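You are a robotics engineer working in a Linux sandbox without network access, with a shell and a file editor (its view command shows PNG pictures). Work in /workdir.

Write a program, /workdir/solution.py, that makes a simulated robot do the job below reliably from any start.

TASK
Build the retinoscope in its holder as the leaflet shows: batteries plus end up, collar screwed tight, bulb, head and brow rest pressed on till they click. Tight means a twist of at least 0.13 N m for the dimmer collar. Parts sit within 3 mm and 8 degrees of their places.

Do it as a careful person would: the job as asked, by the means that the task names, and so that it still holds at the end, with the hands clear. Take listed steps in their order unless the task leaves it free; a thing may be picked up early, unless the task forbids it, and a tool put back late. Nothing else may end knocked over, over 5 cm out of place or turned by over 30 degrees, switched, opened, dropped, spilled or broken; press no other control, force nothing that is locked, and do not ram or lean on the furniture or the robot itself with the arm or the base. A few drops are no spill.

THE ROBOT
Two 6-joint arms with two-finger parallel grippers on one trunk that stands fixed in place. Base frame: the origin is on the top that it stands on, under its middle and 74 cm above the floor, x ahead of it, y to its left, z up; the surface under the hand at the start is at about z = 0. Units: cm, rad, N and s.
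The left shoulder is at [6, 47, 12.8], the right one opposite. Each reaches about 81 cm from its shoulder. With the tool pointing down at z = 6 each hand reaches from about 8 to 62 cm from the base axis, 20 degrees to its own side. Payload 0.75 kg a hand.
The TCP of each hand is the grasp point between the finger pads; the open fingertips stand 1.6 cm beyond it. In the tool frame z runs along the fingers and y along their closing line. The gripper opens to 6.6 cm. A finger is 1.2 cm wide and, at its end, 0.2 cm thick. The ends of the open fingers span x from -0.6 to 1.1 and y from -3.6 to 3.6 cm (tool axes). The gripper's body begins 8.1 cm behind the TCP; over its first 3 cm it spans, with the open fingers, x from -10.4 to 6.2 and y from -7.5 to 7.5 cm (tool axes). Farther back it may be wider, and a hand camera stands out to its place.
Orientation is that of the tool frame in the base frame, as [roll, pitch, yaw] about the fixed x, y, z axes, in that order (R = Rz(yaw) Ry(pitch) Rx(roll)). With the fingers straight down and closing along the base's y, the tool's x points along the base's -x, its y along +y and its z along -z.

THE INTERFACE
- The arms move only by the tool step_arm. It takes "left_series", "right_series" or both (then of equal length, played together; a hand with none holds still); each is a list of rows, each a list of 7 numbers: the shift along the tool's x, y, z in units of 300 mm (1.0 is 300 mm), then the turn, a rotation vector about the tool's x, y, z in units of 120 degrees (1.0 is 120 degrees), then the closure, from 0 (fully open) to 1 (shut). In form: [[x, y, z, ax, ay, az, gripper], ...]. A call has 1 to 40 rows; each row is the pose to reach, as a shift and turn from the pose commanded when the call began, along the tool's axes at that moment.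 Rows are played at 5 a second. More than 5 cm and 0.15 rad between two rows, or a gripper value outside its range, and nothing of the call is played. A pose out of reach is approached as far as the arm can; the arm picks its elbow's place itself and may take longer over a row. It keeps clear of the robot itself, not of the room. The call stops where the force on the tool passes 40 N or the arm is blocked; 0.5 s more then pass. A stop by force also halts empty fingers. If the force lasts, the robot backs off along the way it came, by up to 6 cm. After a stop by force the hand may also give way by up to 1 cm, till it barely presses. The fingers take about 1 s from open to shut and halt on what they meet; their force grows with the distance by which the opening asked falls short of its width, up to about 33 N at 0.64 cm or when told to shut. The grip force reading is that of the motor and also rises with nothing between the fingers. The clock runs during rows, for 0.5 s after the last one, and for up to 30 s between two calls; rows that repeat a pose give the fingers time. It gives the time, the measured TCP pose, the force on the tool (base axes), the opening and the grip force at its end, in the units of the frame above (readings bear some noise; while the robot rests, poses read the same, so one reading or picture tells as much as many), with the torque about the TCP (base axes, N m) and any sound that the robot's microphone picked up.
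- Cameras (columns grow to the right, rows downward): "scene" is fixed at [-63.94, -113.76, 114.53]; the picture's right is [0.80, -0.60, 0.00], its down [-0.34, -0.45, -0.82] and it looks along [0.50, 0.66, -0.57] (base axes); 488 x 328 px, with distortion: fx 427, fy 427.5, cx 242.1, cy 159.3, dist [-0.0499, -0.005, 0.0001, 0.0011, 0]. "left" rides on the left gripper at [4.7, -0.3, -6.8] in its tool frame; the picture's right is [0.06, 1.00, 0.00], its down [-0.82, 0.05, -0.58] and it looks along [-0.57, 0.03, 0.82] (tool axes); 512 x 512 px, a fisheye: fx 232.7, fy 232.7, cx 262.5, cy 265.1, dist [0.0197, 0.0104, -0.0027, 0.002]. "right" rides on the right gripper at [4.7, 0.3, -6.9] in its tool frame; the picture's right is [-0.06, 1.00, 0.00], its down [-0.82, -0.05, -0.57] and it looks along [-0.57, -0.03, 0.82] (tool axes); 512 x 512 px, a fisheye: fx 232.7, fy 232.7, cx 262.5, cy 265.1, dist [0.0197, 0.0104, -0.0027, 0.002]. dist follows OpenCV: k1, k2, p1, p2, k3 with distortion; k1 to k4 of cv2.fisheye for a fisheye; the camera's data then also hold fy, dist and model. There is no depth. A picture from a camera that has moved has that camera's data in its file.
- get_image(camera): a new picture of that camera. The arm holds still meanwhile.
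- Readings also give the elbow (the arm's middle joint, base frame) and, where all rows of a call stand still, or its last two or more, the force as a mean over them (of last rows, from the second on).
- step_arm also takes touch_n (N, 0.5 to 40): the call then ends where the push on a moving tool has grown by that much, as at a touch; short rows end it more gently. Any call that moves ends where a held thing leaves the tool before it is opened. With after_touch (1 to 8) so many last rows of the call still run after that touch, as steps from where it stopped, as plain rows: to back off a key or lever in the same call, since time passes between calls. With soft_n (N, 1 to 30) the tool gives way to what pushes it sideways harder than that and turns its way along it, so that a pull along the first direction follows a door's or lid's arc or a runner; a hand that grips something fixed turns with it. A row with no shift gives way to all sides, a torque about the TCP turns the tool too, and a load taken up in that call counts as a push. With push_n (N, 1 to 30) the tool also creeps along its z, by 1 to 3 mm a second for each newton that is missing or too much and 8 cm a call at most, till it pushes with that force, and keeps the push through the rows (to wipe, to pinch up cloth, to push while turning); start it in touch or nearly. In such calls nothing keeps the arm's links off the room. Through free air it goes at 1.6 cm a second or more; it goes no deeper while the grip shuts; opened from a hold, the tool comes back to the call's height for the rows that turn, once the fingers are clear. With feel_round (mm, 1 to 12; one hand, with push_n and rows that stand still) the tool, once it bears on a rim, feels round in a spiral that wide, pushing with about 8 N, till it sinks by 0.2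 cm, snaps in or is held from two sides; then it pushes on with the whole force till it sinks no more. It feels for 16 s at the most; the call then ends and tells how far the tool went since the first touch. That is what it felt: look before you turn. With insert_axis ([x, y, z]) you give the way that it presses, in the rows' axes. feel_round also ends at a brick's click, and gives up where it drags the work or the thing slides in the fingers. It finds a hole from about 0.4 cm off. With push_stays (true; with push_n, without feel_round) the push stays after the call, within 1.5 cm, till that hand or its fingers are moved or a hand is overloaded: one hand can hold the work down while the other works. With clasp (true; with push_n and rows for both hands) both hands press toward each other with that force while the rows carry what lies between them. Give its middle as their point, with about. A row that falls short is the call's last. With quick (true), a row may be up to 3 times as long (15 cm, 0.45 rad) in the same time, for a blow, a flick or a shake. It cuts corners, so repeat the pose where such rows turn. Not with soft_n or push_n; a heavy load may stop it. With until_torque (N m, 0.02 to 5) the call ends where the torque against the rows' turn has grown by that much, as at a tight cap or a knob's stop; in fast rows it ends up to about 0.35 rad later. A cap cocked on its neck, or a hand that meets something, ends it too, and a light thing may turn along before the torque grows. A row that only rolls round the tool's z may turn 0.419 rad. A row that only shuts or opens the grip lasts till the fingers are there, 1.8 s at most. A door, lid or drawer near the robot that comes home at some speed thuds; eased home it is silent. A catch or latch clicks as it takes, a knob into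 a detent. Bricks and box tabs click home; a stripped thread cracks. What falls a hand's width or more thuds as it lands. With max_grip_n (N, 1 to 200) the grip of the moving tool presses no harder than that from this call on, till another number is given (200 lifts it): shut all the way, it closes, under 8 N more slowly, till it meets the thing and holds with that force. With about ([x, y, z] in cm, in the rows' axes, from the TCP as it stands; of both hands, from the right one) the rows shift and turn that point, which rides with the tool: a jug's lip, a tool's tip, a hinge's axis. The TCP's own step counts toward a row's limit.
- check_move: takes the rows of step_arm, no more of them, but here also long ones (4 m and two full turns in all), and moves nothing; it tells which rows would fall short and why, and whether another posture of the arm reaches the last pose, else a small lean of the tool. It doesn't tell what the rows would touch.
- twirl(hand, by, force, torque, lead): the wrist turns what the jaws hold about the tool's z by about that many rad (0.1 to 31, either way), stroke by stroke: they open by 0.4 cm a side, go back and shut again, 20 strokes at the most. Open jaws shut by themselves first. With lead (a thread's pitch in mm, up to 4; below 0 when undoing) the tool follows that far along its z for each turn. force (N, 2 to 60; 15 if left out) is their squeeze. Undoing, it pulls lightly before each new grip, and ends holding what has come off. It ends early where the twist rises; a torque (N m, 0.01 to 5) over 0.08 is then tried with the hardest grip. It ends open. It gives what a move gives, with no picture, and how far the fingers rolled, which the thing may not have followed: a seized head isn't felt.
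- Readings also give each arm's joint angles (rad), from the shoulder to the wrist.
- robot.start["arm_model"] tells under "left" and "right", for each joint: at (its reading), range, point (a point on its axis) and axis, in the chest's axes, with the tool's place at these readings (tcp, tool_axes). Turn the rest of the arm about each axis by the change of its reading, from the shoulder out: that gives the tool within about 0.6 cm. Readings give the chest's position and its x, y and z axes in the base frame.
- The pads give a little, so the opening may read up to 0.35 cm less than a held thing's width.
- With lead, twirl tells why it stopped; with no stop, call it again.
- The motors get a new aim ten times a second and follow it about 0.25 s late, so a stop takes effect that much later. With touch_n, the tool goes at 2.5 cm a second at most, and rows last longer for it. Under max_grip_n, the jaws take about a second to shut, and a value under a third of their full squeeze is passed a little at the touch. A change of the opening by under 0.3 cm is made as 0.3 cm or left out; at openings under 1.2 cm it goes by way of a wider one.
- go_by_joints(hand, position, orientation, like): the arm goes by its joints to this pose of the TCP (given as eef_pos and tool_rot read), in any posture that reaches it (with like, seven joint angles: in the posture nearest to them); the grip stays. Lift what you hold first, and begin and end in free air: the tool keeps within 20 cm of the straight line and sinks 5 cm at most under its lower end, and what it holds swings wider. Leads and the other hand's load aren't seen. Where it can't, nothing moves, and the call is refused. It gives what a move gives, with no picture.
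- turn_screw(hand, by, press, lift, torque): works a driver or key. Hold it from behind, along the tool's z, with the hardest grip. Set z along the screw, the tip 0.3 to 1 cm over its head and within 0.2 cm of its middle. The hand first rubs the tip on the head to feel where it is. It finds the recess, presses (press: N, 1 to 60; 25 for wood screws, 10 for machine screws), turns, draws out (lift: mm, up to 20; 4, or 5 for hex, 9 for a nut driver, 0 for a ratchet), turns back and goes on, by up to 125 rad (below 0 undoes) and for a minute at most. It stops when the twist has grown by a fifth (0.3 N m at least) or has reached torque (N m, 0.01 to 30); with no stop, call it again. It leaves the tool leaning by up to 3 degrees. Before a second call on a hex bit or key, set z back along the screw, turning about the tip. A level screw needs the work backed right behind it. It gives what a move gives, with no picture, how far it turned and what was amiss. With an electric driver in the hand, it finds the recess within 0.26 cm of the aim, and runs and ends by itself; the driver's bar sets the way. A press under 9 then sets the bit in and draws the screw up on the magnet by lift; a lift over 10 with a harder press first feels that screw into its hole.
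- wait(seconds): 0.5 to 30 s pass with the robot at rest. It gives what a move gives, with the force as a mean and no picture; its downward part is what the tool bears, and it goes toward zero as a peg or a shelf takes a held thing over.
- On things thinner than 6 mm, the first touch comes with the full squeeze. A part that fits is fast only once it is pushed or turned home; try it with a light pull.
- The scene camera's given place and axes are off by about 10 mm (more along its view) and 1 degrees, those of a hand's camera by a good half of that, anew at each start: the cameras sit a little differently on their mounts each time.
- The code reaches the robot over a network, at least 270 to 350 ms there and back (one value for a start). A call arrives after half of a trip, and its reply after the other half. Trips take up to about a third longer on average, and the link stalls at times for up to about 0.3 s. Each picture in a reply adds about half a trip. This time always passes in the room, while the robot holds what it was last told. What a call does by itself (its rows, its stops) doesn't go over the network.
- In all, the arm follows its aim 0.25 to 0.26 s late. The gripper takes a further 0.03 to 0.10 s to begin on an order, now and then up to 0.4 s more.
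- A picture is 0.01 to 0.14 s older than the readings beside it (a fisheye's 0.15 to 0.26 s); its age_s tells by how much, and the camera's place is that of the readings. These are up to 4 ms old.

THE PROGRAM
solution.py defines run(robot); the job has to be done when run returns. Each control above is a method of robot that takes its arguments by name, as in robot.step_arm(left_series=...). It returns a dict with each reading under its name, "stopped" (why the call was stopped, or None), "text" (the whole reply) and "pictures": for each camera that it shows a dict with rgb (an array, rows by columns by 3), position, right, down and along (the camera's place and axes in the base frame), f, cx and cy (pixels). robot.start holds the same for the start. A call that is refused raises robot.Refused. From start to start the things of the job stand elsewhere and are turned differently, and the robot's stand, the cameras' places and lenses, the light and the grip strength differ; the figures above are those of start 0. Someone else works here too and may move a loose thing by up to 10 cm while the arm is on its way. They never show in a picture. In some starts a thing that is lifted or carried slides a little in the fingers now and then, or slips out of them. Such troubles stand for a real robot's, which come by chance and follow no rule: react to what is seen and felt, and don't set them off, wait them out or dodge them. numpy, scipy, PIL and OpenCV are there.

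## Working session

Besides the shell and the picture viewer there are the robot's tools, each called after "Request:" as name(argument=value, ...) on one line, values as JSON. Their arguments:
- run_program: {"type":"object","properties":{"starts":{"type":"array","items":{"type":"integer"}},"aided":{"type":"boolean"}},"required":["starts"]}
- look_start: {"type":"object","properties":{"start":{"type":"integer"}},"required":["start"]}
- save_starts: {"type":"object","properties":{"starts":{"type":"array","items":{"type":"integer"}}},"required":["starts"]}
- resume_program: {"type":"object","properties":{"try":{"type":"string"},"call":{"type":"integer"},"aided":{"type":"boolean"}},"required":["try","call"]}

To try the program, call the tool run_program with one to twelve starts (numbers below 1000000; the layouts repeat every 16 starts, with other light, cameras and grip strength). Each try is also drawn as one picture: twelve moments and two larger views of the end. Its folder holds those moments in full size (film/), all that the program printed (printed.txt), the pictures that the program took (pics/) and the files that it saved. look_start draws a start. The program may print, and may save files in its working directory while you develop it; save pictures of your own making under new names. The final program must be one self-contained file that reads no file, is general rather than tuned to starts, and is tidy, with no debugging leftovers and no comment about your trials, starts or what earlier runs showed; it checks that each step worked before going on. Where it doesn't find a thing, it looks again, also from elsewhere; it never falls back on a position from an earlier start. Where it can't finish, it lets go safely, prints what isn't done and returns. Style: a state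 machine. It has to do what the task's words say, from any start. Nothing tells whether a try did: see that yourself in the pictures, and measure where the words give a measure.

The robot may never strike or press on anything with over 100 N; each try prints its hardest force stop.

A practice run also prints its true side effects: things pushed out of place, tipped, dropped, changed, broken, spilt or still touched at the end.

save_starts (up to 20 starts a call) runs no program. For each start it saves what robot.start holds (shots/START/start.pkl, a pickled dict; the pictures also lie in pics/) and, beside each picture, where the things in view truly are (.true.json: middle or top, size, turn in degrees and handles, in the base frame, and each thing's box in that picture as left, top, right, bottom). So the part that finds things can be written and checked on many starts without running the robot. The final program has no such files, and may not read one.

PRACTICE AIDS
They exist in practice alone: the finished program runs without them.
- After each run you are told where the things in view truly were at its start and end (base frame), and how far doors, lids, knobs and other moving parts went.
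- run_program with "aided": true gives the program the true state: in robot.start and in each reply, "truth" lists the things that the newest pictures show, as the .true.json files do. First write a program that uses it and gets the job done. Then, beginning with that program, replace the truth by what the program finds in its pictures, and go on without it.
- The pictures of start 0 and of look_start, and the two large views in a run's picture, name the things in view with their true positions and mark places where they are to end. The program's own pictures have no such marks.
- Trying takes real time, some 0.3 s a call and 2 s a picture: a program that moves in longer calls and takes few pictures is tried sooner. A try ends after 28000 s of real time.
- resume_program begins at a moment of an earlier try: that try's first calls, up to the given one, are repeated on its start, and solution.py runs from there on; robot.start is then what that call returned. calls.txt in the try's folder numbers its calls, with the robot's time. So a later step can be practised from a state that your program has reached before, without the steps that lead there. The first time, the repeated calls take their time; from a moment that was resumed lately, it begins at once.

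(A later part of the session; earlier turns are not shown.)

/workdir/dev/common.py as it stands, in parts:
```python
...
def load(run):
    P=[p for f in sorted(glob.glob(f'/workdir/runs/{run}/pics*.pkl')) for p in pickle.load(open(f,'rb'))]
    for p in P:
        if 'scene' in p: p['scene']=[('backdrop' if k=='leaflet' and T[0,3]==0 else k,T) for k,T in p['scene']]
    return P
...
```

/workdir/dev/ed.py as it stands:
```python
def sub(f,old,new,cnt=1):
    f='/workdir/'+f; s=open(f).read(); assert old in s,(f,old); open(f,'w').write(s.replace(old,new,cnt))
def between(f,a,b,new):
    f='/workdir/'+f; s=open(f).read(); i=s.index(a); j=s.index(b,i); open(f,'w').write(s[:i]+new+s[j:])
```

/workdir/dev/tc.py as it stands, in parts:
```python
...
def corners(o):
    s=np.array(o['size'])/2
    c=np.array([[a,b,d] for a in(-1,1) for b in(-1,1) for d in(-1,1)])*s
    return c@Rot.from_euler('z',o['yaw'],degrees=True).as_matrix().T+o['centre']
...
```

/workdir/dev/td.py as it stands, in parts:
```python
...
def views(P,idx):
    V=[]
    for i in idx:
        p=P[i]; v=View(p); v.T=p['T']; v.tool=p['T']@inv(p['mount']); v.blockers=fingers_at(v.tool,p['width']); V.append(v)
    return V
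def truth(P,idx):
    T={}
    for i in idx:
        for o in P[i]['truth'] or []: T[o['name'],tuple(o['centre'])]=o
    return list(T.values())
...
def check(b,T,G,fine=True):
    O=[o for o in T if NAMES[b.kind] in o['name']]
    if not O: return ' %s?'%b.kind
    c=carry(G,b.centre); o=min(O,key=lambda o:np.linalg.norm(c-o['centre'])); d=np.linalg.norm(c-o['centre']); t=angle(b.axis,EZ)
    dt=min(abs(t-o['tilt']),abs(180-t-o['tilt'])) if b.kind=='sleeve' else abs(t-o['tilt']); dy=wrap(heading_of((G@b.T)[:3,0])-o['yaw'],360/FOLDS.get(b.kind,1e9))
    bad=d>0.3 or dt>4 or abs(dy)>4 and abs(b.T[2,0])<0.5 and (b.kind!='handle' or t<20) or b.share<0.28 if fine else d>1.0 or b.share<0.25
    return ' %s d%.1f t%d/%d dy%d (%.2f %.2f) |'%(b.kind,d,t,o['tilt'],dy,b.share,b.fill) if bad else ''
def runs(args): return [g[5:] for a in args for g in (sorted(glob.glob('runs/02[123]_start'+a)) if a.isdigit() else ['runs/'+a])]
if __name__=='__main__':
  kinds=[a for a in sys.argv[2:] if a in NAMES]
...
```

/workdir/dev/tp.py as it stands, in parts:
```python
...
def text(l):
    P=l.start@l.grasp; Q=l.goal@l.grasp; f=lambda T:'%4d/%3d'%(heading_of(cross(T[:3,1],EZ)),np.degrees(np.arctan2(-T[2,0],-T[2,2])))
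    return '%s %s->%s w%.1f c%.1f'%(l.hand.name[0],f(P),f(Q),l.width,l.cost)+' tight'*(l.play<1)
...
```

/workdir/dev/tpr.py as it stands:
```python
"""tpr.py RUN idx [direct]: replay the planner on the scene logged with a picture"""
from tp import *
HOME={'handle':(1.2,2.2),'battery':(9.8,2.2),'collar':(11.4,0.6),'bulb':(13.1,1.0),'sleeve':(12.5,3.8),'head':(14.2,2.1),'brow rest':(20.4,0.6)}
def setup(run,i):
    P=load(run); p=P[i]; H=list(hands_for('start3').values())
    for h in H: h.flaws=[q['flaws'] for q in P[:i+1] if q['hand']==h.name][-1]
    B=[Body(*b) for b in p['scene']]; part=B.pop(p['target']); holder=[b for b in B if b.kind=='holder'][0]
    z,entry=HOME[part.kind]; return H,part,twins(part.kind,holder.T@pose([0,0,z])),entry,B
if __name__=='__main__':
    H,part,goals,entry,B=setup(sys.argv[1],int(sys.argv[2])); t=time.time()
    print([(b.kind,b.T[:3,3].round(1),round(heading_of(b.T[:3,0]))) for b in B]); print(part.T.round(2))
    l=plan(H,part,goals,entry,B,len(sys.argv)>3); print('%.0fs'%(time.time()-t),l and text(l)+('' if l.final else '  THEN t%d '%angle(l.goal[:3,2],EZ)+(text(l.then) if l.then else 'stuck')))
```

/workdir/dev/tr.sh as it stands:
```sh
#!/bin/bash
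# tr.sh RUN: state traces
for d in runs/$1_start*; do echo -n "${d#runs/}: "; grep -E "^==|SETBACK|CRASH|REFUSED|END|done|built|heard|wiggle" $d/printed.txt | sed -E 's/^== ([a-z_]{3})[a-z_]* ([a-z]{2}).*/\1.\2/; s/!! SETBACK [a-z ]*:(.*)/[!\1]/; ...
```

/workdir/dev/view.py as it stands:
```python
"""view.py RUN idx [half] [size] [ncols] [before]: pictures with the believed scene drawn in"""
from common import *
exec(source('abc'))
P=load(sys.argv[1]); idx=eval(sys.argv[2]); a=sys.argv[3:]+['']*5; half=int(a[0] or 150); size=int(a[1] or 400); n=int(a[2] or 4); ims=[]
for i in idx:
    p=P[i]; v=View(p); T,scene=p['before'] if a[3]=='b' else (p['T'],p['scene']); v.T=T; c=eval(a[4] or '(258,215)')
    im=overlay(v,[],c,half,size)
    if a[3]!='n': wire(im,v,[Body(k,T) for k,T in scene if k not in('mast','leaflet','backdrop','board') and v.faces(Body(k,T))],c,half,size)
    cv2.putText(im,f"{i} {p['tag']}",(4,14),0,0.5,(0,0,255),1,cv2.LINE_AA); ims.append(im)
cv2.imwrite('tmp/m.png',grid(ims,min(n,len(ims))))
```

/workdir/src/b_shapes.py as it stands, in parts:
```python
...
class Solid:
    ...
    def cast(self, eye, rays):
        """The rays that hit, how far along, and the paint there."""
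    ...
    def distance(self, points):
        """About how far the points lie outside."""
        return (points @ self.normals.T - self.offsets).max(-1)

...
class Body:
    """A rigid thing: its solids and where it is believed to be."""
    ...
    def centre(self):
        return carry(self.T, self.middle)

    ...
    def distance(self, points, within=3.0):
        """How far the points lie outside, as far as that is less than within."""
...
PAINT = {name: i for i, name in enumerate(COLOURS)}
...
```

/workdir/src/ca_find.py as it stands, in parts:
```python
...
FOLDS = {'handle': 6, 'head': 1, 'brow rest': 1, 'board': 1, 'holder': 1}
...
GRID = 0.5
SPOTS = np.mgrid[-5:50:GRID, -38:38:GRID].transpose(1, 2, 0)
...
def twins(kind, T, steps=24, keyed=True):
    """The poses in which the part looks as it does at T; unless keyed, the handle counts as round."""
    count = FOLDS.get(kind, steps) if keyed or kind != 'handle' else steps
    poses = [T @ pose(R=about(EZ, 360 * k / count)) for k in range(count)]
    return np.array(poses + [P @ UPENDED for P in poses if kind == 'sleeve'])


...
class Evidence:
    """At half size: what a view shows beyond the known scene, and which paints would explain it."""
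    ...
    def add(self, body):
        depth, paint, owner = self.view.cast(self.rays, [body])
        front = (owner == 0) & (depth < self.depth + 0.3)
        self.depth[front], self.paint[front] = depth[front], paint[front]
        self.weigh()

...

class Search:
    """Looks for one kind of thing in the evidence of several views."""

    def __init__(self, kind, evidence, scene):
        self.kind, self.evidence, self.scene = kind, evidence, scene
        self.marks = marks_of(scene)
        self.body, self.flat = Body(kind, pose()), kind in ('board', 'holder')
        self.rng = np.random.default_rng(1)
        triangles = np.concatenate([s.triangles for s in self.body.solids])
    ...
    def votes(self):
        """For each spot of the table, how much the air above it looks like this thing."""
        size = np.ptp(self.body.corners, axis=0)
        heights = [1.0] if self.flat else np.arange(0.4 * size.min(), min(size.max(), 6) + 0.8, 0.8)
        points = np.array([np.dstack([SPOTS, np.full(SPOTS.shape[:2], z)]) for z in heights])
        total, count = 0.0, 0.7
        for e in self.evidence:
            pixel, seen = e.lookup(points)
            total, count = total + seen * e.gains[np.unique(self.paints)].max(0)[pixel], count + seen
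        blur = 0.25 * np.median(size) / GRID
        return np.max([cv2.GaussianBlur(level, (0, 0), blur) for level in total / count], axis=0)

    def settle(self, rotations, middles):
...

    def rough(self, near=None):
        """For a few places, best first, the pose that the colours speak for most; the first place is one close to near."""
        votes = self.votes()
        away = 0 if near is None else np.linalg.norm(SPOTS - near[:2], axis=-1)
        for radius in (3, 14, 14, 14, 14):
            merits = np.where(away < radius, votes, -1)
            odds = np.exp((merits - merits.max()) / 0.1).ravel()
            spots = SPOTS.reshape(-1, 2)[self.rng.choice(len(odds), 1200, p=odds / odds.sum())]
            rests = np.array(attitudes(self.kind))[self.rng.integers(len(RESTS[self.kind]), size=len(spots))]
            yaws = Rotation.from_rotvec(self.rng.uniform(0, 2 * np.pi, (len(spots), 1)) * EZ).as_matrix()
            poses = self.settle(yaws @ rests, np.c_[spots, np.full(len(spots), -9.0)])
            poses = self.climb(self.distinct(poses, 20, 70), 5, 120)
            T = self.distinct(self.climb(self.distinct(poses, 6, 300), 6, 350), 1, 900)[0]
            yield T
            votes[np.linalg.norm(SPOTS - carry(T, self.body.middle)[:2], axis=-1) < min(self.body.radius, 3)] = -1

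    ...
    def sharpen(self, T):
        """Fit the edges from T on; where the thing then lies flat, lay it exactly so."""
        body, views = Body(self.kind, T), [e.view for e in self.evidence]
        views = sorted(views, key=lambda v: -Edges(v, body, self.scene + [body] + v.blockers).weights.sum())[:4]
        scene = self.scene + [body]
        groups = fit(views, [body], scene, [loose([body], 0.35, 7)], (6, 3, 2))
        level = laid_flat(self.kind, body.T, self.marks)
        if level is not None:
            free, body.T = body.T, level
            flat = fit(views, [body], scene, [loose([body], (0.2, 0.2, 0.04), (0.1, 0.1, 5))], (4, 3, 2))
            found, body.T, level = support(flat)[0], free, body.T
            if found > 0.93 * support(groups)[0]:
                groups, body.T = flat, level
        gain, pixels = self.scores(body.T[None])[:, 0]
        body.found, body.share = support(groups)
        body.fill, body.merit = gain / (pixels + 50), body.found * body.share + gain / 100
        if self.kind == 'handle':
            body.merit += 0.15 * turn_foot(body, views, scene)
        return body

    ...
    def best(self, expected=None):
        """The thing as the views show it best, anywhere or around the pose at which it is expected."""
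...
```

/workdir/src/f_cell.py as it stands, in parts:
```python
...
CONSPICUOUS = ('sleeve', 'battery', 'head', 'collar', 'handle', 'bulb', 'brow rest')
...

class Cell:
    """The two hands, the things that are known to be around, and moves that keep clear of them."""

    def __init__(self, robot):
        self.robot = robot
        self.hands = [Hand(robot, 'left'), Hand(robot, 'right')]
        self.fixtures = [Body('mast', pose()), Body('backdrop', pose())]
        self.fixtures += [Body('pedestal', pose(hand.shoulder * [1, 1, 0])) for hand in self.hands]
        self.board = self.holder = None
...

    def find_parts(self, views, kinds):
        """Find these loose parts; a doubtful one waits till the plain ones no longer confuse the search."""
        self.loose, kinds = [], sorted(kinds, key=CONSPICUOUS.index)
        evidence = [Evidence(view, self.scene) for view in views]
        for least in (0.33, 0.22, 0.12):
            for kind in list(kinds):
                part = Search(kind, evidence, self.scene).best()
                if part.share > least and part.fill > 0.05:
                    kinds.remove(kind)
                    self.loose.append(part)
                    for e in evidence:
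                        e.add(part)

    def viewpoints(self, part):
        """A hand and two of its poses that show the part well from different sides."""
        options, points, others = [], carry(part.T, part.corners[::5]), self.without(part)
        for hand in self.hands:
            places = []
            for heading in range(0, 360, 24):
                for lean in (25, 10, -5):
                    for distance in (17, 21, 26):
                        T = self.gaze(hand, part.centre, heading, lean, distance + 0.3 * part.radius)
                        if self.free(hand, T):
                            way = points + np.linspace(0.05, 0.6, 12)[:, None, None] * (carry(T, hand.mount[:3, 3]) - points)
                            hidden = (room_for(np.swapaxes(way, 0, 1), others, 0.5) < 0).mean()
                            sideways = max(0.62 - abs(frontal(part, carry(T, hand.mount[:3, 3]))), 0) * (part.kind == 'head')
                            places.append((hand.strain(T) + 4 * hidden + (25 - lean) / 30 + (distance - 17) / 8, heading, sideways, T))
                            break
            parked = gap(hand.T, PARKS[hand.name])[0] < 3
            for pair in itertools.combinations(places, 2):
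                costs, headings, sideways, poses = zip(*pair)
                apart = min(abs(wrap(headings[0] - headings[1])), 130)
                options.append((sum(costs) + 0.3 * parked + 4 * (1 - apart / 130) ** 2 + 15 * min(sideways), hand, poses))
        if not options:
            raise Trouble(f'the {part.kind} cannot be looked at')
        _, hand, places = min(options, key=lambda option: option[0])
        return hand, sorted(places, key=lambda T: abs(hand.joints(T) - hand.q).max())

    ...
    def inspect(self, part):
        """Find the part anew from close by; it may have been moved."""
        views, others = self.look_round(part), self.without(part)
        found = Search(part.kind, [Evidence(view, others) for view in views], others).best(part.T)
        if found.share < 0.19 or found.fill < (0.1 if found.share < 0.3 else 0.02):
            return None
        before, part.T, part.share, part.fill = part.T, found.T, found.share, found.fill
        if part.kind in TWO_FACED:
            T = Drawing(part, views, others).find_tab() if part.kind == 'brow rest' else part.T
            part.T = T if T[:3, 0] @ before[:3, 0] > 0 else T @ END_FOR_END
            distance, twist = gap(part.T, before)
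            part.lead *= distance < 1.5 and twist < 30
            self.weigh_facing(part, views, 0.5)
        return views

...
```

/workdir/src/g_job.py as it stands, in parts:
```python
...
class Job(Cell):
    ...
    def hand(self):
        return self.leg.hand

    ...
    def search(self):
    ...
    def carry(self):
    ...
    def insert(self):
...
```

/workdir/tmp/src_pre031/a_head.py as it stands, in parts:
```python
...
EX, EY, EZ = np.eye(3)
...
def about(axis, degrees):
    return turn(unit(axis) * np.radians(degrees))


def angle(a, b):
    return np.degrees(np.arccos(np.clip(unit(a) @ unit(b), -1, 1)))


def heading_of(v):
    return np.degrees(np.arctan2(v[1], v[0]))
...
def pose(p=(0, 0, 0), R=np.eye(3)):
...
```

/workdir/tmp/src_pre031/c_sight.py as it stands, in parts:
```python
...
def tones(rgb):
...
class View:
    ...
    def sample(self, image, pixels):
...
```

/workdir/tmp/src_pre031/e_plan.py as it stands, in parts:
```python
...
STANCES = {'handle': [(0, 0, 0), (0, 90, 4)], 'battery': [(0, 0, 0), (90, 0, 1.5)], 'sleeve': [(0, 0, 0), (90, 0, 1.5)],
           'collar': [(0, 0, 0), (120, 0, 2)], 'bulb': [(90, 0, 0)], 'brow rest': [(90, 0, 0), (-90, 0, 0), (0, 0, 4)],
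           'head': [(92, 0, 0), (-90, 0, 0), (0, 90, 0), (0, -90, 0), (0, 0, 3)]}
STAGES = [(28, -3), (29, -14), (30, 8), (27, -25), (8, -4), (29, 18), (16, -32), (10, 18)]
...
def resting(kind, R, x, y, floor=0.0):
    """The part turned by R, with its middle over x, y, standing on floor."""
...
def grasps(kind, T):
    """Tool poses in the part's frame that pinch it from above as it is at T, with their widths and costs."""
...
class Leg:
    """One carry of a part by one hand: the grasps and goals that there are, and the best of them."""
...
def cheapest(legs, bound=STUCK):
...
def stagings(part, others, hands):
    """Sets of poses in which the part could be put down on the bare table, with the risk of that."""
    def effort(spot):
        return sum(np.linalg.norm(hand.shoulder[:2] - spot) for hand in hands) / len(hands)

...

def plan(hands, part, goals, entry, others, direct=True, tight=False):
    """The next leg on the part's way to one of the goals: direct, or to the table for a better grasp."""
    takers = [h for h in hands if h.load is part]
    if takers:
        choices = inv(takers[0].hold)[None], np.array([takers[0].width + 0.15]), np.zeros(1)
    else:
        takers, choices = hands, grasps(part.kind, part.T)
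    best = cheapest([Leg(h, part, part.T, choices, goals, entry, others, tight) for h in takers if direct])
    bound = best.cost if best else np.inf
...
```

View /workdir/tmp/m.png

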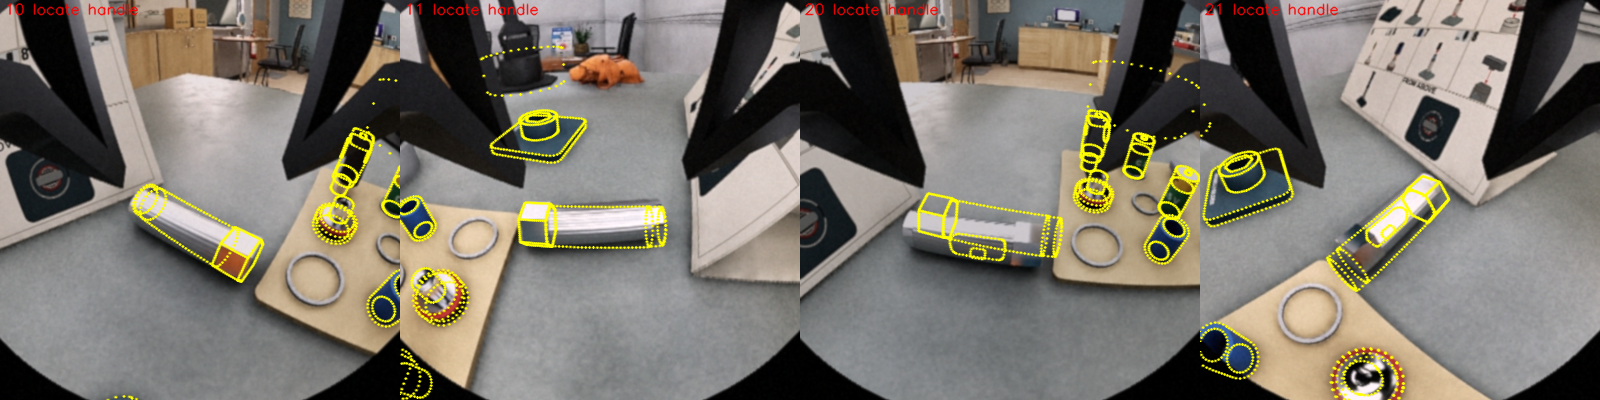

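```bash
cd /workdir; export OMP_NUM_THREADS=1 OPENBLAS_NUM_THREADS=1; cat > tmp/d1.py <<'EOF'
import sys; sys.path.insert(0,'dev')
from tpr import *
H,part,goals,entry,B=setup('030_start38',11); ch=grasps(part.kind,part.T); print(len(ch[0]))
for stage,risk in stagings(part,B,H):
    L=[Leg(h,part,part.T,ch,stage,0,B,False) for h in H]; c=[l.cost for l in L]
    if np.isfinite(min(c)):
        f=cheapest(L); print(stage[0][:3,3].round(0),'t%d y%d'%(angle(stage[0][:3,2],EZ),heading_of(stage[0][:3,2])),risk,np.round(c,1),[len(l.poses) for l in L],f and text(f))
EOF
python tmp/d1.py | head -30
```

```text
1254
[28. -3.  0.] t0 y0 0 [inf  2.] [470, 978] None
[ 29. -14.   0.] t0 y0 0 [inf  2.] [470, 978] None
[10. 18.  0.] t0 y0 0 [inf  2.] [470, 978] None
```

```bash
cd /workdir; export OMP_NUM_THREADS=1 OPENBLAS_NUM_THREADS=1; python - <<'EOF'
import sys; sys.path.insert(0,'dev')
from ed import *
between('src/e_plan.py','    def effort(spot):','def plan(','''    def effort(T):
        return sum(np.linalg.norm(hand.shoulder - T[:3, 3]) for hand in hands)

    points = np.vstack([part.corners[::3], (part.corners[::3] + part.middle) / 2])
    stances = [(about(EX, rx) @ about(EY, ry), risk) for rx, ry, risk in STANCES[part.kind]]
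    for R, risk in stances + [(part.T[:3, :3], 15)]:
        for yaw in [0] if R[2, 2] > 0.999 and FOLDS.get(part.kind) != 1 else range(0, 360, 30):
            poses = [resting(part.kind, about(EZ, yaw) @ R, x, y) for x, y in STAGES]
            poses = [T for T in poses if min(b.distance(carry(T, points)).min() for b in others) > 2.3]
            for T in poses[:2] + sorted(poses[2:], key=effort)[:1]:
                yield twins(part.kind, T, keyed=False), risk


''')
between('src/f_cell.py','    def find_parts(','    def viewpoints','''    def find_parts(self, views, kinds):
        """Find these loose parts; a doubtful one waits till the plain ones no longer confuse the search."""
        self.loose, kinds = [], list(kinds)
        evidence = [Evidence(view, self.scene) for view in views]
        for least in (0.33, 0.22, 0.12):
            for kind in sorted(kinds, key=CONSPICUOUS.index):
                part = Search(kind, evidence, self.scene).best()
                rivals = [b for b in self.loose if overlap(b, part)]
                if part.share < least or not part.shows(0.05) or any(b.merit > part.merit for b in rivals):
                    continue
                kinds.remove(kind)
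                self.loose = [b for b in self.loose if b not in rivals] + [part]
                kinds += [b.kind for b in rivals]
                if rivals:
                    evidence = [Evidence(view, self.scene) for view in views]
                for e in evidence:
                    e.add(part)

''')
sub('src/f_cell.py',"found.fill < (0.1 if found.share < 0.3 else 0.02)","not found.shows(0.1 if found.share < 0.3 else 0.02)")
sub('src/f_cell.py','''class Cell:''','''def overlap(a, b):
    return min(a.distance(b.centre[None])[0], b.distance(a.centre[None])[0]) < 0.3


class Cell:''')
sub('src/ca_find.py','''class Search:''','''class Sighting(Body):
    """A thing as a search has placed it: the amount and share of its edges found, and how well its colours fill it."""

    found = share = fill = merit = 0.0

    def shows(self, fill):
        return self.fill > fill or self.found * self.share > 15


class Search:''')
sub('src/ca_find.py',"body, views = Body(self.kind, T), [e.view","body, views = Sighting(self.kind, T), [e.view")
EOF
python dev/tpr.py 030_start38 11; cat dev/tsu.py; cat dev/tpall.sh; cat dev/par.sh
```

```text
[('mast', array([0., 0., 0.]), 0), ('leaflet', array([42.,  9.,  0.]), -12), ('pedestal', array([ 6., 47.,  0.]), 0), ('pedestal', array([  6., -47.,   0.]), 0), ('board', array([ 14. , -14.8,  -0. ]), -89), ('holder', array([20.9, 11.2, -0. ]), -103), ('sleeve', array([13.9, -8.8,  0.8]), 19), ('battery', array([ 11.1, -14.3,   0.8]), -119), ('battery', array([ 13.9, -21. ,   0.9]), -7), ('collar', array([ 20. , -14.7,   0.8]), -2), ('bulb', array([  6.2, -13.2,   1.4]), -133), ('head', array([ 20.7, -20.7,   0.8]), 90), ('brow rest', array([  8. , -20.5,   0.8]), -90)]
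[[-0.   -0.11  0.99 24.53]
 [ 0.02  0.99  0.11 -7.18]
 [-1.    0.02 -0.    1.59]
 [ 0.    0.    0.    1.  ]]
12s r -173/  0-> 119/  0 w3.2 c0.2  THEN t89 r  -60/-44-> 137/ 44 w3.2 c1.7
"""tsu.py RUN i0 i1 kind: replay a survey search for one kind"""
from td import *
P=load(sys.argv[1]); idx=range(int(sys.argv[2]),int(sys.argv[3])+1); kind=sys.argv[4]
B=[Body(*b) for b in P[idx[-1]]['scene'] if b[0]!=kind]; V=views(P,idx); t=time.time(); S=Search(kind,[Evidence(v,B) for v in V],B); r=S.best()
print([ (o['centre'],o['tilt']) for o in truth(P,idx) if NAMES[kind] in o['name']],time.time()-t)
for t in sorted(S.tried,key=lambda t:-t.merit)[:5]: print('   ',t.centre.round(2),t.axis.round(2),'found %.0f share %.2f fill %.2f merit %.1f'%(t.found,t.share,t.fill,t.merit))
(timeout 280 python3 dev/tp.py 0 1 2 3 4 5 6 7 > tmp/p1.txt & timeout 280 python3 dev/tp.py 8 9 10 11 12 13 14 15 > tmp/p2.txt; wait); cat tmp/p1.txt tmp/p2.txt | awk '/^--/{n=$2;next}{print n,$0}' | tr -s ' ' > tmp/p.txt
#!/bin/bash
# par.sh script args..: run on both halves of the starts
export OMP_NUM_THREADS=1 OPENBLAS_NUM_THREADS=1
(timeout 560 python3 "$@" 16 17 2 3 4 5 6 7 > tmp/p1.txt 2>&1 & timeout 560 python3 "$@" 8 9 10 11 12 13 14 15 > tmp/p2.txt 2>&1; wait); cat tmp/p1.txt tmp/p2.txt
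```

```bash
cd /workdir; export OMP_NUM_THREADS=1 OPENBLAS_NUM_THREADS=1; cat > dev/tsv.py <<'EOF'
"""tsv.py RUN[:first pic].. : replay find_parts on logged surveys"""
from td import *
ORDER=['handle','battery','battery','collar','bulb','sleeve','head','brow rest']
def surveys(P):
    idx=[i for i,p in enumerate(P) if p['tag'].startswith('search') and p['width']>5]
    G=[]
    for i in idx:
        if G and i-G[-1][-1]<=2 and not (P[i]['hand']=='left' and P[G[-1][-1]]['hand']=='right'): G[-1].append(i)
        else: G.append([i])
    return G
def job(a):
    run,idx=a; P=load(run); B=[Body(*b) for b in P[idx[-1]]['scene']]; c=Cell.__new__(Cell); c.fixtures=B[:4]; c.board,c.holder=B[4:6]
    k=P[idx[0]]['tag'][7:]; kinds=ORDER[ORDER.index(k):]
    c.stack=[b for b in B[6:] if b.kind not in kinds and np.linalg.norm(b.T[:2,3]-c.holder.T[:2,3])<1.5]
    T=truth(P,idx); O=[o for o in T if 'holder' in o['name']][0]; G=pose((O['centre']-c.holder.centre)*[1,1,0]); t=time.time()
    c.find_parts(views(P,idx),kinds); miss=list(kinds); [miss.remove(b.kind) for b in c.loose]
    return '%s:%d %.0fs'%(run[4:],idx[0],time.time()-t)+''.join(check(b,T,G,False) for b in c.loose)+(' MISSING %s'%miss if miss else '')
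if __name__=='__main__':
    J=[]
    for a in sys.argv[1:]:
        run,_,only=a.partition(':'); J+=[(run,g) for g in surveys(load(run)) if not only or g[0] in eval('[%s]'%only)]
    import multiprocessing as mp
    with mp.Pool(2) as pool:
        for r in pool.imap(job,J): print(r,flush=True)
EOF
timeout 570 python dev/tsv.py 030_start38
```

```text
start38:0 24s brow rest d23.9 t179/0 dy91 (0.28 0.07) |
start38:12 17s MISSING ['brow rest']multiprocessing.pool.RemoteTraceback: 
"""
Traceback (most recent call last):
  File "/workdir/dev/tsv.py", line 15, in job
    T=truth(P,idx); O=[o for o in T if 'holder' in o['name']][0]; G=pose((O['centre']-c.holder.centre)*[1,1,0]); t=time.time()
                      ~~~~~~~~~~~~~~~~~~~~~~~~~~~~~~~~~~~~~~~^^^
IndexError: list index out of range
"""

The above exception was the direct cause of the following exception:

Traceback (most recent call last):
  File "/workdir/dev/tsv.py", line 24, in <module>
    for r in pool.imap(job,J): print(r,flush=True)
             ~~~~~~~~~^^^^^^^
IndexError: list index out of range
```

```bash
cd /workdir; export OMP_NUM_THREADS=1 OPENBLAS_NUM_THREADS=1; python - <<'EOF'
import sys; sys.path.insert(0,'dev')
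from tsv import *
P=load('030_start38'); print([(i,p['tag'][:3],p['hand'][0],round(p['width'])) for i,p in enumerate(P)][:40]); print(surveys(P))
EOF
python dev/tsu.py 030_start38 12 19 "brow rest"; python dev/view.py 030_start38 "15,16,17,18,19" 150 320 5 n
```

```text
[(0, 'sea', 'l', 7), (1, 'sea', 'l', 7), (2, 'sea', 'l', 7), (3, 'sea', 'l', 3), (4, 'sea', 'r', 7), (5, 'sea', 'r', 7), (6, 'sea', 'r', 7), (7, 'sea', 'r', 7), (8, 'sea', 'r', 7), (9, 'sea', 'r', 3), (10, 'loc', 'r', 7), (11, 'loc', 'r', 7), (12, 'sea', 'l', 7), (13, 'sea', 'l', 7), (14, 'sea', 'l', 7), (15, 'sea', 'r', 7), (16, 'sea', 'r', 7), (17, 'sea', 'r', 7), (18, 'sea', 'r', 7), (19, 'sea', 'r', 7), (20, 'loc', 'r', 7), (21, 'loc', 'r', 7), (22, 'pic', 'r', 4), (23, 'car', 'r', 3), (24, 'car', 'r', 3), (25, 'loc', 'l', 7), (26, 'loc', 'l', 7), (27, 'sea', 'l', 7), (28, 'sea', 'l', 7), (29, 'sea', 'l', 7), (30, 'sea', 'r', 7), (31, 'sea', 'r', 7), (32, 'sea', 'r', 7), (33, 'sea', 'r', 7), (34, 'sea', 'r', 7), (35, 'loc', 'l', 7), (36, 'loc', 'l', 7), (37, 'sea', 'l', 7), (38, 'sea', 'l', 7), (39, 'sea', 'l', 7)]
[[0, 1, 2, 4, 5, 6, 7, 8], [12, 13, 14, 15, 16, 17, 18, 19], [27, 28, 29, 30, 31, 32, 33, 34], [37, 38, 39, 40, 41, 42, 43], [46, 47, 48, 49, 50, 51, 52, 53], [56, 57, 58, 59, 60, 61], [64, 65, 66, 67, 68, 69, 70, 71], [72, 73, 74, 75, 76, 77, 78], [79, 80, 81, 82, 83, 84, 85, 86], [89, 90, 91, 92, 93, 94, 95], [98, 99, 100, 101, 102, 103, 104, 105], [108, 109, 110, 111, 112, 113, 114, 115], [118, 119, 120, 121, 122, 123, 124, 125], [126, 127, 128, 129, 130, 131, 132]]
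[([8.2, -20.2, 1.8], 0)] 4.622406005859375
    [  8.02 -20.37   1.71] [-0.  0.  1.] found 38 share 0.49 fill 0.10 merit 20.7
    [  8.01 -20.44   2.33] [ 0.05  0.   -1.  ] found 41 share 0.41 fill 0.13 merit 19.5
    [  8.05 -20.34   1.7 ] [0. 0. 1.] found 35 share 0.46 fill 0.13 merit 19.0
    [  8.43 -20.35   2.26] [-1.    0.03 -0.07] found 39 share 0.42 fill 0.10 merit 18.4
    [  8.01 -20.24   2.36] [ 0.05 -0.01 -1.  ] found 40 share 0.39 fill 0.13 merit 18.4
```

View /workdir/tmp/m.png

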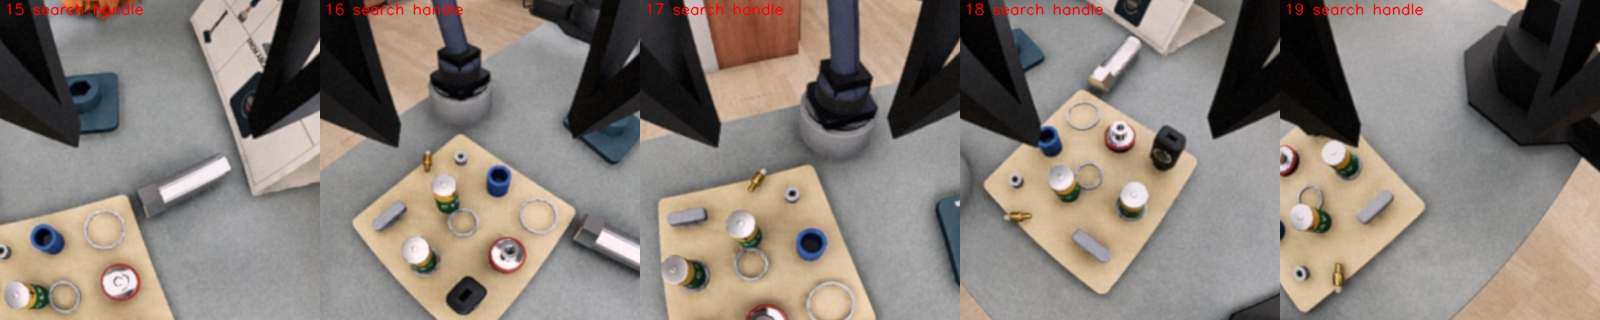

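```bash
cd /workdir; export OMP_NUM_THREADS=1 OPENBLAS_NUM_THREADS=1; sed -i "s/T=truth(P,idx); O=\[o for o in T if 'holder' in o\['name'\]\]\[0\]/T=truth(P,idx); O=[o for o in truth(P,range(idx[-1]+1)) if 'holder' in o['name']][-1]/" dev/tsv.py; cat > tmp/d2.py <<'EOF'
import sys; sys.path.insert(0,'dev')
from tsv import *
import td
b0=Search.best
def best(s,*a):
    r=b0(s,*a)
    if s.kind in('handle','brow rest'): print('  ',r.kind,r.centre.round(1),'t%d found %.0f share %.2f fill %.2f merit %.1f'%(angle(r.axis,EZ),r.found,r.share,r.fill,r.merit),len(s.tried),sorted({tuple(t.centre[:2].round()) for t in s.tried}).__len__())
    return r
Search.best=best
P=load('030_start38')
for g in surveys(P)[:2]: print(job(('030_start38',g)))
EOF
python tmp/d2.py
```

```text
   handle [29.9 -7.4  1.6] t90 found 93 share 0.31 fill 0.27 merit 66.7 12 5
   brow rest [29.9 -6.5  0.9] t0 found 25 share 0.38 fill 0.38 merit 18.6 7 2
   handle [29.7 -7.3  1.6] t89 found 82 share 0.32 fill 0.20 merit 54.8 13 7
   brow rest [26.7 -5.6  0.6] t179 found 15 share 0.28 fill 0.07 merit 5.2 34 11
start38:0 24s brow rest d23.9 t179/0 dy91 (0.28 0.07) |
   handle [30.  -6.5  1.6] t90 found 114 share 0.44 fill 0.25 merit 86.4 6 2
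   brow rest [-3.2 -4.   0.4] t90 found 8 share 0.20 fill 0.02 merit 1.6 35 6
   brow rest [-3.2 -4.   0.4] t90 found 8 share 0.20 fill 0.02 merit 1.6 35 6
   brow rest [-3.2 -4.   0.4] t90 found 8 share 0.20 fill 0.02 merit 1.6 35 6
start38:12 17s MISSING ['brow rest']
```

```bash
cd /workdir; export OMP_NUM_THREADS=1 OPENBLAS_NUM_THREADS=1; cat > tmp/d3.py <<'EOF'
import sys; sys.path.insert(0,'dev')
from tsv import *
for run in sorted(r[5:] for r in glob.glob('runs/030_start*')):
    P=load(run); g=surveys(P)[0]; T=truth(P,g); o=[o for o in T if 'brow' in o['name']][0]; B=[Body(*b) for b in P[g[-1]]['scene']]
    b=[b for b in B if b.kind=='brow rest' and np.linalg.norm(b.centre-o['centre'])<1.5]
    if not b: print(run,'not found'); continue
    b=b[0]; others=[x for x in B if x is not b]; tn=[]; gs=[]
    for v in views(P,g[3:]):
        e=Evidence(v,others); d,paint,own=v.cast(e.rays,[b]); m=((own==0)&(d<e.depth)&(paint==PAINT['grey'])).reshape(e.size,-1).astype(np.uint8); m=cv2.erode(m,np.ones((2,2),np.uint8)).ravel()>0
        px=(2.0*np.mgrid[:e.size,:e.size].T+0.5); tn.append(tones(v.sample(v.rgb,px)).reshape(-1,3)[m]); gs.append(np.c_[e.matches[PAINT['grey']][m],e.matches[PAINT['table']][m],e.gains[PAINT['grey']][m]])
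    tn=np.vstack(tn); gs=np.vstack(gs); print(run,len(tn),'t%d'%o['tilt'],*np.percentile(tn,[15,50,85],axis=0).T.round(3),gs.mean(0))
EOF
python tmp/d3.py
```

```text
030_start32 367 t90 [-0.03  0.1   0.12] [0.01 0.02 0.03] [0.03 0.05 0.05] [0.95 0.5  0.62]
030_start33 418 t90 [-0.07  0.06  0.1 ] [0.01 0.01 0.03] [0.03 0.05 0.06] [0.94 0.48 0.62]
030_start34 253 t90 [-0.12  0.05  0.08] [0.01 0.01 0.02] [0.04 0.05 0.06] [0.94 0.47 0.63]
030_start37 428 t0 [0.03 0.09 0.13] [0.01 0.01 0.02] [0.04 0.06 0.06] [0.95 0.42 0.43]
030_start38 453 t0 [-0.    0.08  0.13] [0.01 0.02 0.03] [0.02 0.04 0.05] [0.9  0.54 0.29]
030_start39 466 t90 [-0.17  0.01  0.06] [0.   0.01 0.04] [-0.    0.04  0.06] [0.84 0.49 0.5 ]
030_start40 447 t90 [-0.06  0.08  0.12] [0.01 0.01 0.03] [0.03 0.05 0.06] [0.92 0.5  0.6 ]
030_start41 238 t180 [-0.42  0.01  0.12] [0.   0.01 0.02] [0.04 0.05 0.06] [0.98 0.37 0.61]
030_start42 281 t90 [-0.07  0.06  0.1 ] [0.01 0.01 0.03] [0.03 0.04 0.06] [0.93 0.55 0.51]
030_start43 354 t109 [-0.57  0.04  0.15] [0.01 0.02 0.03] [0.03 0.04 0.05] [0.91 0.48 0.43]
030_start44 180 t90 [-0.21 -0.07  0.06] [0.   0.01 0.03] [0.03 0.05 0.06] [0.92 0.41 0.63]
030_start46 not found
```

```bash
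cd /workdir; export OMP_NUM_THREADS=1 OPENBLAS_NUM_THREADS=1; cat > tmp/d2.py <<'EOF'
import sys; sys.path.insert(0,'dev')
from tsv import *
b0=Search.best; ims=[]
def best(s,*a):
    r=b0(s,*a)
    if s.kind in('brow rest',):
        v=s.votes(); print('  ',r.kind,r.centre.round(1),'t%d found %.0f share %.2f fill %.2f merit %.1f'%(angle(r.axis,EZ),r.found,r.share,r.fill,r.merit),'max vote %.2f'%v.max(),[tuple(int(x) for x in carry(T,s.body.middle)[:2]) for T in s.rough()])
        im=cv2.applyColorMap(np.uint8(np.clip(v*400+100,0,255)),cv2.COLORMAP_JET)[::-1,::-1]; ims.append(cv2.resize(im,None,fx=3,fy=3))
    return r
Search.best=best
for run,k in (('030_start38',0),('030_start38',1),('030_start46',0)):
    ims0=len(ims); g=surveys(load(run))[k]; print(job((run,g))); ims[ims0:]=ims[-1:]
cv2.imwrite('tmp/m.png',np.hstack(ims))
EOF
python tmp/d2.py
```

```text
   brow rest [29.9 -6.5  0.9] t0 found 25 share 0.38 fill 0.38 merit 18.6 max vote 0.74 [(30, -6), (31, -6), (30, -6), (31, -5), (31, -6)]
   brow rest [26.7 -5.6  0.6] t179 found 15 share 0.28 fill 0.07 merit 5.2 max vote 0.46 [(26, -5), (29, -4), (8, -20), (46, -3), (32, -4)]
start38:0 27s brow rest d23.9 t179/0 dy91 (0.28 0.07) |
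   brow rest [-3.2 -4.   0.4] t90 found 8 share 0.20 fill 0.02 merit 1.6 max vote 0.35 [(31, -7), (0, 37), (-3, 2), (4, 0), (29, -7)]
   brow rest [-3.2 -4.   0.4] t90 found 8 share 0.20 fill 0.02 merit 1.6 max vote 0.35 [(31, -7), (0, 37), (-3, 2), (4, 0), (29, -7)]
   brow rest [-3.2 -4.   0.4] t90 found 8 share 0.20 fill 0.02 merit 1.6 max vote 0.35 [(31, -7), (0, 37), (-3, 2), (4, 0), (29, -7)]
start38:12 21s MISSING ['brow rest']
   brow rest [  8.2 -19.7   2.2] t78 found 44 share 0.46 fill 0.15 merit 23.7 max vote 0.51 [(47, 15), (-1, 3), (49, 1), (-3, 3), (49, 15)]
start46:0 10s
```

View /workdir/tmp/m.png

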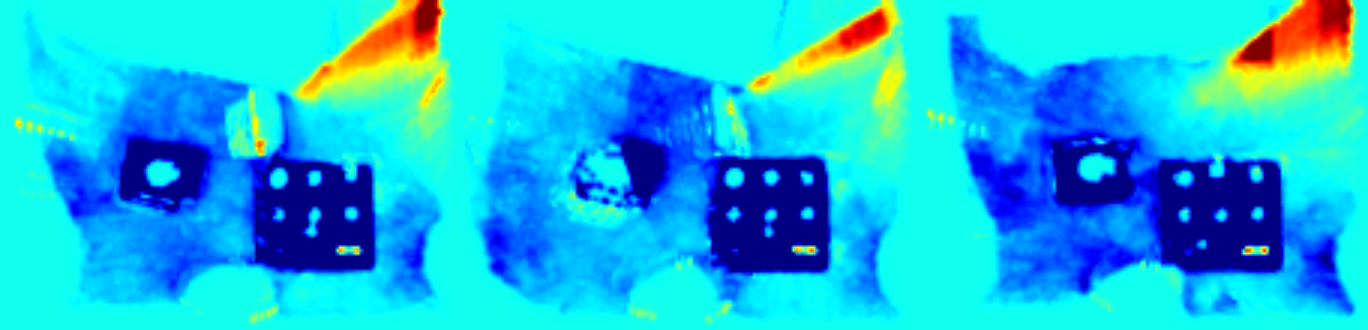

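```bash
cd /workdir; export OMP_NUM_THREADS=1 OPENBLAS_NUM_THREADS=1; python - <<'EOF'
import sys; sys.path.insert(0,'dev')
from ed import *
sub('src/ca_find.py','''        """For each spot of the table, how much the air above it looks like this thing."""''','''        """For each spot of the table, how much more the air above it looks like this thing than that around it."""''')
sub('src/ca_find.py','''        blur = 0.25 * np.median(size) / GRID
        return np.max([cv2.GaussianBlur(level, (0, 0), blur) for level in total / count], axis=0)
''','''        here, around = (np.array([cv2.GaussianBlur(level, (0, 0), reach / GRID) for level in total / count])
                        for reach in (0.25 * np.median(size), self.body.radius))
        return (here - np.maximum(around, 0) * (not self.flat)).max(0)
''')
sub('src/ca_find.py',"        for radius in (3, 14, 14, 14, 14):","        for radius in [3] + [14] * (7 if near is None else 4):")
EOF
python tmp/d2.py
```

```text
   brow rest [29.9 -6.5  0.9] t0 found 24 share 0.37 fill 0.39 merit 18.5 max vote 0.49 [(30, -6), (31, -6), (29, -6), (31, -6), (32, -6), (28, -6), (31, -6), (31, -6)]
   brow rest [26.9 -5.5  0.4] t178 found 16 share 0.25 fill 0.12 merit 5.8 max vote 0.29 [(26, -5), (46, -8), (28, -5), (30, -5), (48, -5), (31, -4), (47, 21), (42, -7)]
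start38:0 29s brow rest d24.2 t178/0 dy-76 (0.25 0.12) |
   brow rest [29.5 -6.4  1.3] t179 found 29 share 0.34 fill 0.41 merit 17.8 max vote 0.51 [(25, -6), (30, -5), (31, -5), (31, -6), (32, -5), (29, -6), (27, -6), (32, -5)]
   brow rest [  8.  -20.4   1.7] t0 found 37 share 0.49 fill 0.11 merit 20.4 max vote 0.27 [(3, -37), (49, -12), (47, 21), (46, 6), (-3, 4), (41, -4), (45, -9), (11, -38)]
start38:12 33s
   brow rest [-2.3  4.5  0.9] t179 found 7 share 0.17 fill 0.13 merit 1.3 max vote 0.30 [(-1, 5), (-2, 3), (45, 20), (48, -19), (47, -1), (-4, 4), (0, 4), (48, 9)]
   brow rest [-2.3  4.5  0.9] t179 found 7 share 0.17 fill 0.13 merit 1.3 max vote 0.30 [(-1, 5), (-2, 3), (45, 20), (48, -19), (47, -1), (-4, 4), (0, 4), (48, 9)]
   brow rest [-2.3  4.5  0.9] t179 found 7 share 0.17 fill 0.13 merit 1.3 max vote 0.30 [(-1, 5), (-2, 3), (45, 20), (48, -19), (47, -1), (-4, 4), (0, 4), (48, 9)]
start46:0 27s brow rest d26.3 t179/0 dy-73 (0.17 0.13) |
```

```bash
cd /workdir; export OMP_NUM_THREADS=1 OPENBLAS_NUM_THREADS=1; python - <<'EOF'
import sys; sys.path.insert(0,'dev')
from ed import *
between('src/ca_find.py',"    def rough(self","            rests = np.array(attitudes",'''    def rough(self, near=None):
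        """For a few places, best first, the pose that the colours speak for most; the first place is one close to near."""
        def away(point):
            return np.linalg.norm(SPOTS - point[:2], axis=-1)

        votes = self.votes() - 0.2 * (abs(SPOTS[..., 0] - 21) > 21)
        for radius in [99] * 8 if near is None else [3] + [14] * 5:
            merits = votes if near is None else np.where(away(near) < radius, votes, -1)
            around = away(SPOTS.reshape(-1, 2)[merits.argmax()])
            odds = (np.exp((merits - merits.max()) / 0.1) * (around < self.body.radius + 1)).ravel()
            spots = SPOTS.reshape(-1, 2)[self.rng.choice(len(odds), 1200, p=odds / odds.sum())]
''')
sub('src/ca_find.py',"            votes[np.linalg.norm(SPOTS - carry(T, self.body.middle)[:2], axis=-1) < min(self.body.radius, 3)] = -1","            votes[np.minimum(away(carry(T, self.body.middle)), around + 1) < min(self.body.radius + 0.5, 3)] = -1")
EOF
python tmp/d2.py
```

```text
   brow rest [29.9 -6.5  0.9] t0 found 25 share 0.37 fill 0.39 merit 18.5 max vote 0.49 [(30, -6), (29, -6), (28, -6), (28, -6), (31, -6), (32, -5), (8, -20), (28, -7)]
   brow rest [  8.  -20.5   1.7] t0 found 40 share 0.49 fill 0.15 merit 23.3 max vote 0.24 [(8, -20), (29, 38), (35, -38), (40, -14), (33, -4), (38, -39), (31, -4), (36, -32)]
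start38:0 25s
   brow rest [  8.  -20.4   1.7] t0 found 38 share 0.49 fill 0.11 merit 20.8 max vote 0.27 [(8, -20), (38, -11), (30, -7), (47, -28), (44, -24), (47, -28), (38, -28), (35, -28)]
start38:12 14s
   brow rest [  8.  -19.6   1.7] t0 found 40 share 0.50 fill 0.16 merit 24.0 max vote 0.30 [(7, -19), (46, -19), (44, -17), (28, 36), (41, -21), (44, -15), (21, -12), (33, 37)]
start46:0 10s
```

```bash
cd /workdir; export OMP_NUM_THREADS=1 OPENBLAS_NUM_THREADS=1; (python dev/tsv.py $(ls runs | grep 030_) > tmp/sv.txt 2>&1; bash dev/par.sh dev/td.py s > tmp/tds.txt 2>&1; bash dev/par.sh dev/td.py i > tmp/tdi.txt 2>&1; echo done > tmp/done1) > /dev/null 2>&1 &
bash dev/tr.sh 030 700 | grep -v start38
```

```text
030_start32: sea.ha HA-stage HA ~ chk BA chk BA ~ chk CO chk scr.co BU chk pre.bu <snap> chk SL chk HE-stage HE ~ chk pre.he <snap> chk BR-stage BR ~ chk pre.br <snap> chk The retinoscope is built. END t1452 

030_start33: sea.ha HA ~ chk BA ~ chk BA-stage BA ~ chk CO ~~~~~~~~ chk [! not seen on the instrument] sea.co CO ~ chk scr.co BU-stage BU <snap> chk SL ~ chk HE-stage loc.he pic.he [! not held as it should be] rec.he sea.he HE-stage HE chk pre.he <snap> chk BR-stage BR ~ chk pre.br <snap> chk The retinoscope is built. END t1926 

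030_start34: sea.ha HA ~ chk BA ~ chk BA ~ chk CO ~~ chk scr.co BU <snap> chk SL ~ chk HE-stage HE ~ chk str.he chk pre.he <snap> chk BR-stage BR ~ chk pre.br <snap> chk The retinoscope is built. END t1361 

030_start37: sea.ha HA ~~~ chk BA ~ chk BA ~ chk CO chk scr.co BU chk pre.bu [! no click] chk pre.bu <snap> chk SL ~ chk HE chk pre.he <snap> chk BR chk pre.br <snap> chk The retinoscope is built. END t1223 


030_start39: sea.ha HA-stage HA ~ chk BA ~~ chk BA ~~ chk CO chk scr.co BU <snap> chk SL ~ chk HE ~ chk str.he chk pre.he <snap> chk BR-stage BR ~ chk pre.br <snap> chk The retinoscope is built. END t1421 

030_start40: sea.ha HA-stage HA ~~ chk BA-stage BA ~ chk BA ~ chk CO chk scr.co BU ~ <snap> chk SL ~ chk HE-stage HE ~ chk pre.he <snap> chk BR-stage BR chk pre.br <snap> chk The retinoscope is built. END t1556 

030_start41: sea.ha HA ~ chk BA ~ chk BA ~ chk loc.co pic.co [! the fingers did not get round it] rec.co sea.co CO ~ chk scr.co BU <snap> chk SL ~ chk HE chk pre.he <snap> chk BR-stage BR ~~~~~~~~ chk pre.br <snap> chk The retinoscope is built. END t1415 

030_start42: sea.ha HA ~~ chk BA ~ chk BA ~ chk CO chk scr.co BU ~ <snap> chk SL ~ chk HE ~ chk pre.he <snap> chk BR-stage loc.br [! no free way for the right hand] rec.br sea.br BR chk pre.br <snap> chk The retinoscope is built. END t1292 

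030_start43: sea.ha HA ~ chk BA ~ chk BA ~ chk CO chk scr.co loc.bu pic.bu [! not held as it should be] rec.bu sea.bu BU <snap> ~ chk SL ~ chk HE ~ chk pre.he <snap> chk BR-stage BR ~~ chk pre.br <snap> chk The retinoscope is built. END t1323 

030_start44: sea.ha HA ~ chk BA ~ chk BA ~ chk CO ~ chk scr.co BU-stage BU <snap> chk SL ~ chk HE ~ chk pre.he <snap> chk BR-stage BR chk pre.br <snap> chk The retinoscope is built. END t1267 

030_start46: sea.ha HA ~ chk BA ~ chk BA ~ chk CO ~ chk scr.co BU <snap> chk SL ~ chk HE ~ chk pre.he <snap> chk loc.br [! not where it was] sea.br [! not seen on the table] sea.br BR chk pre.br <snap> chk The retinoscope is built. END t1252 
```

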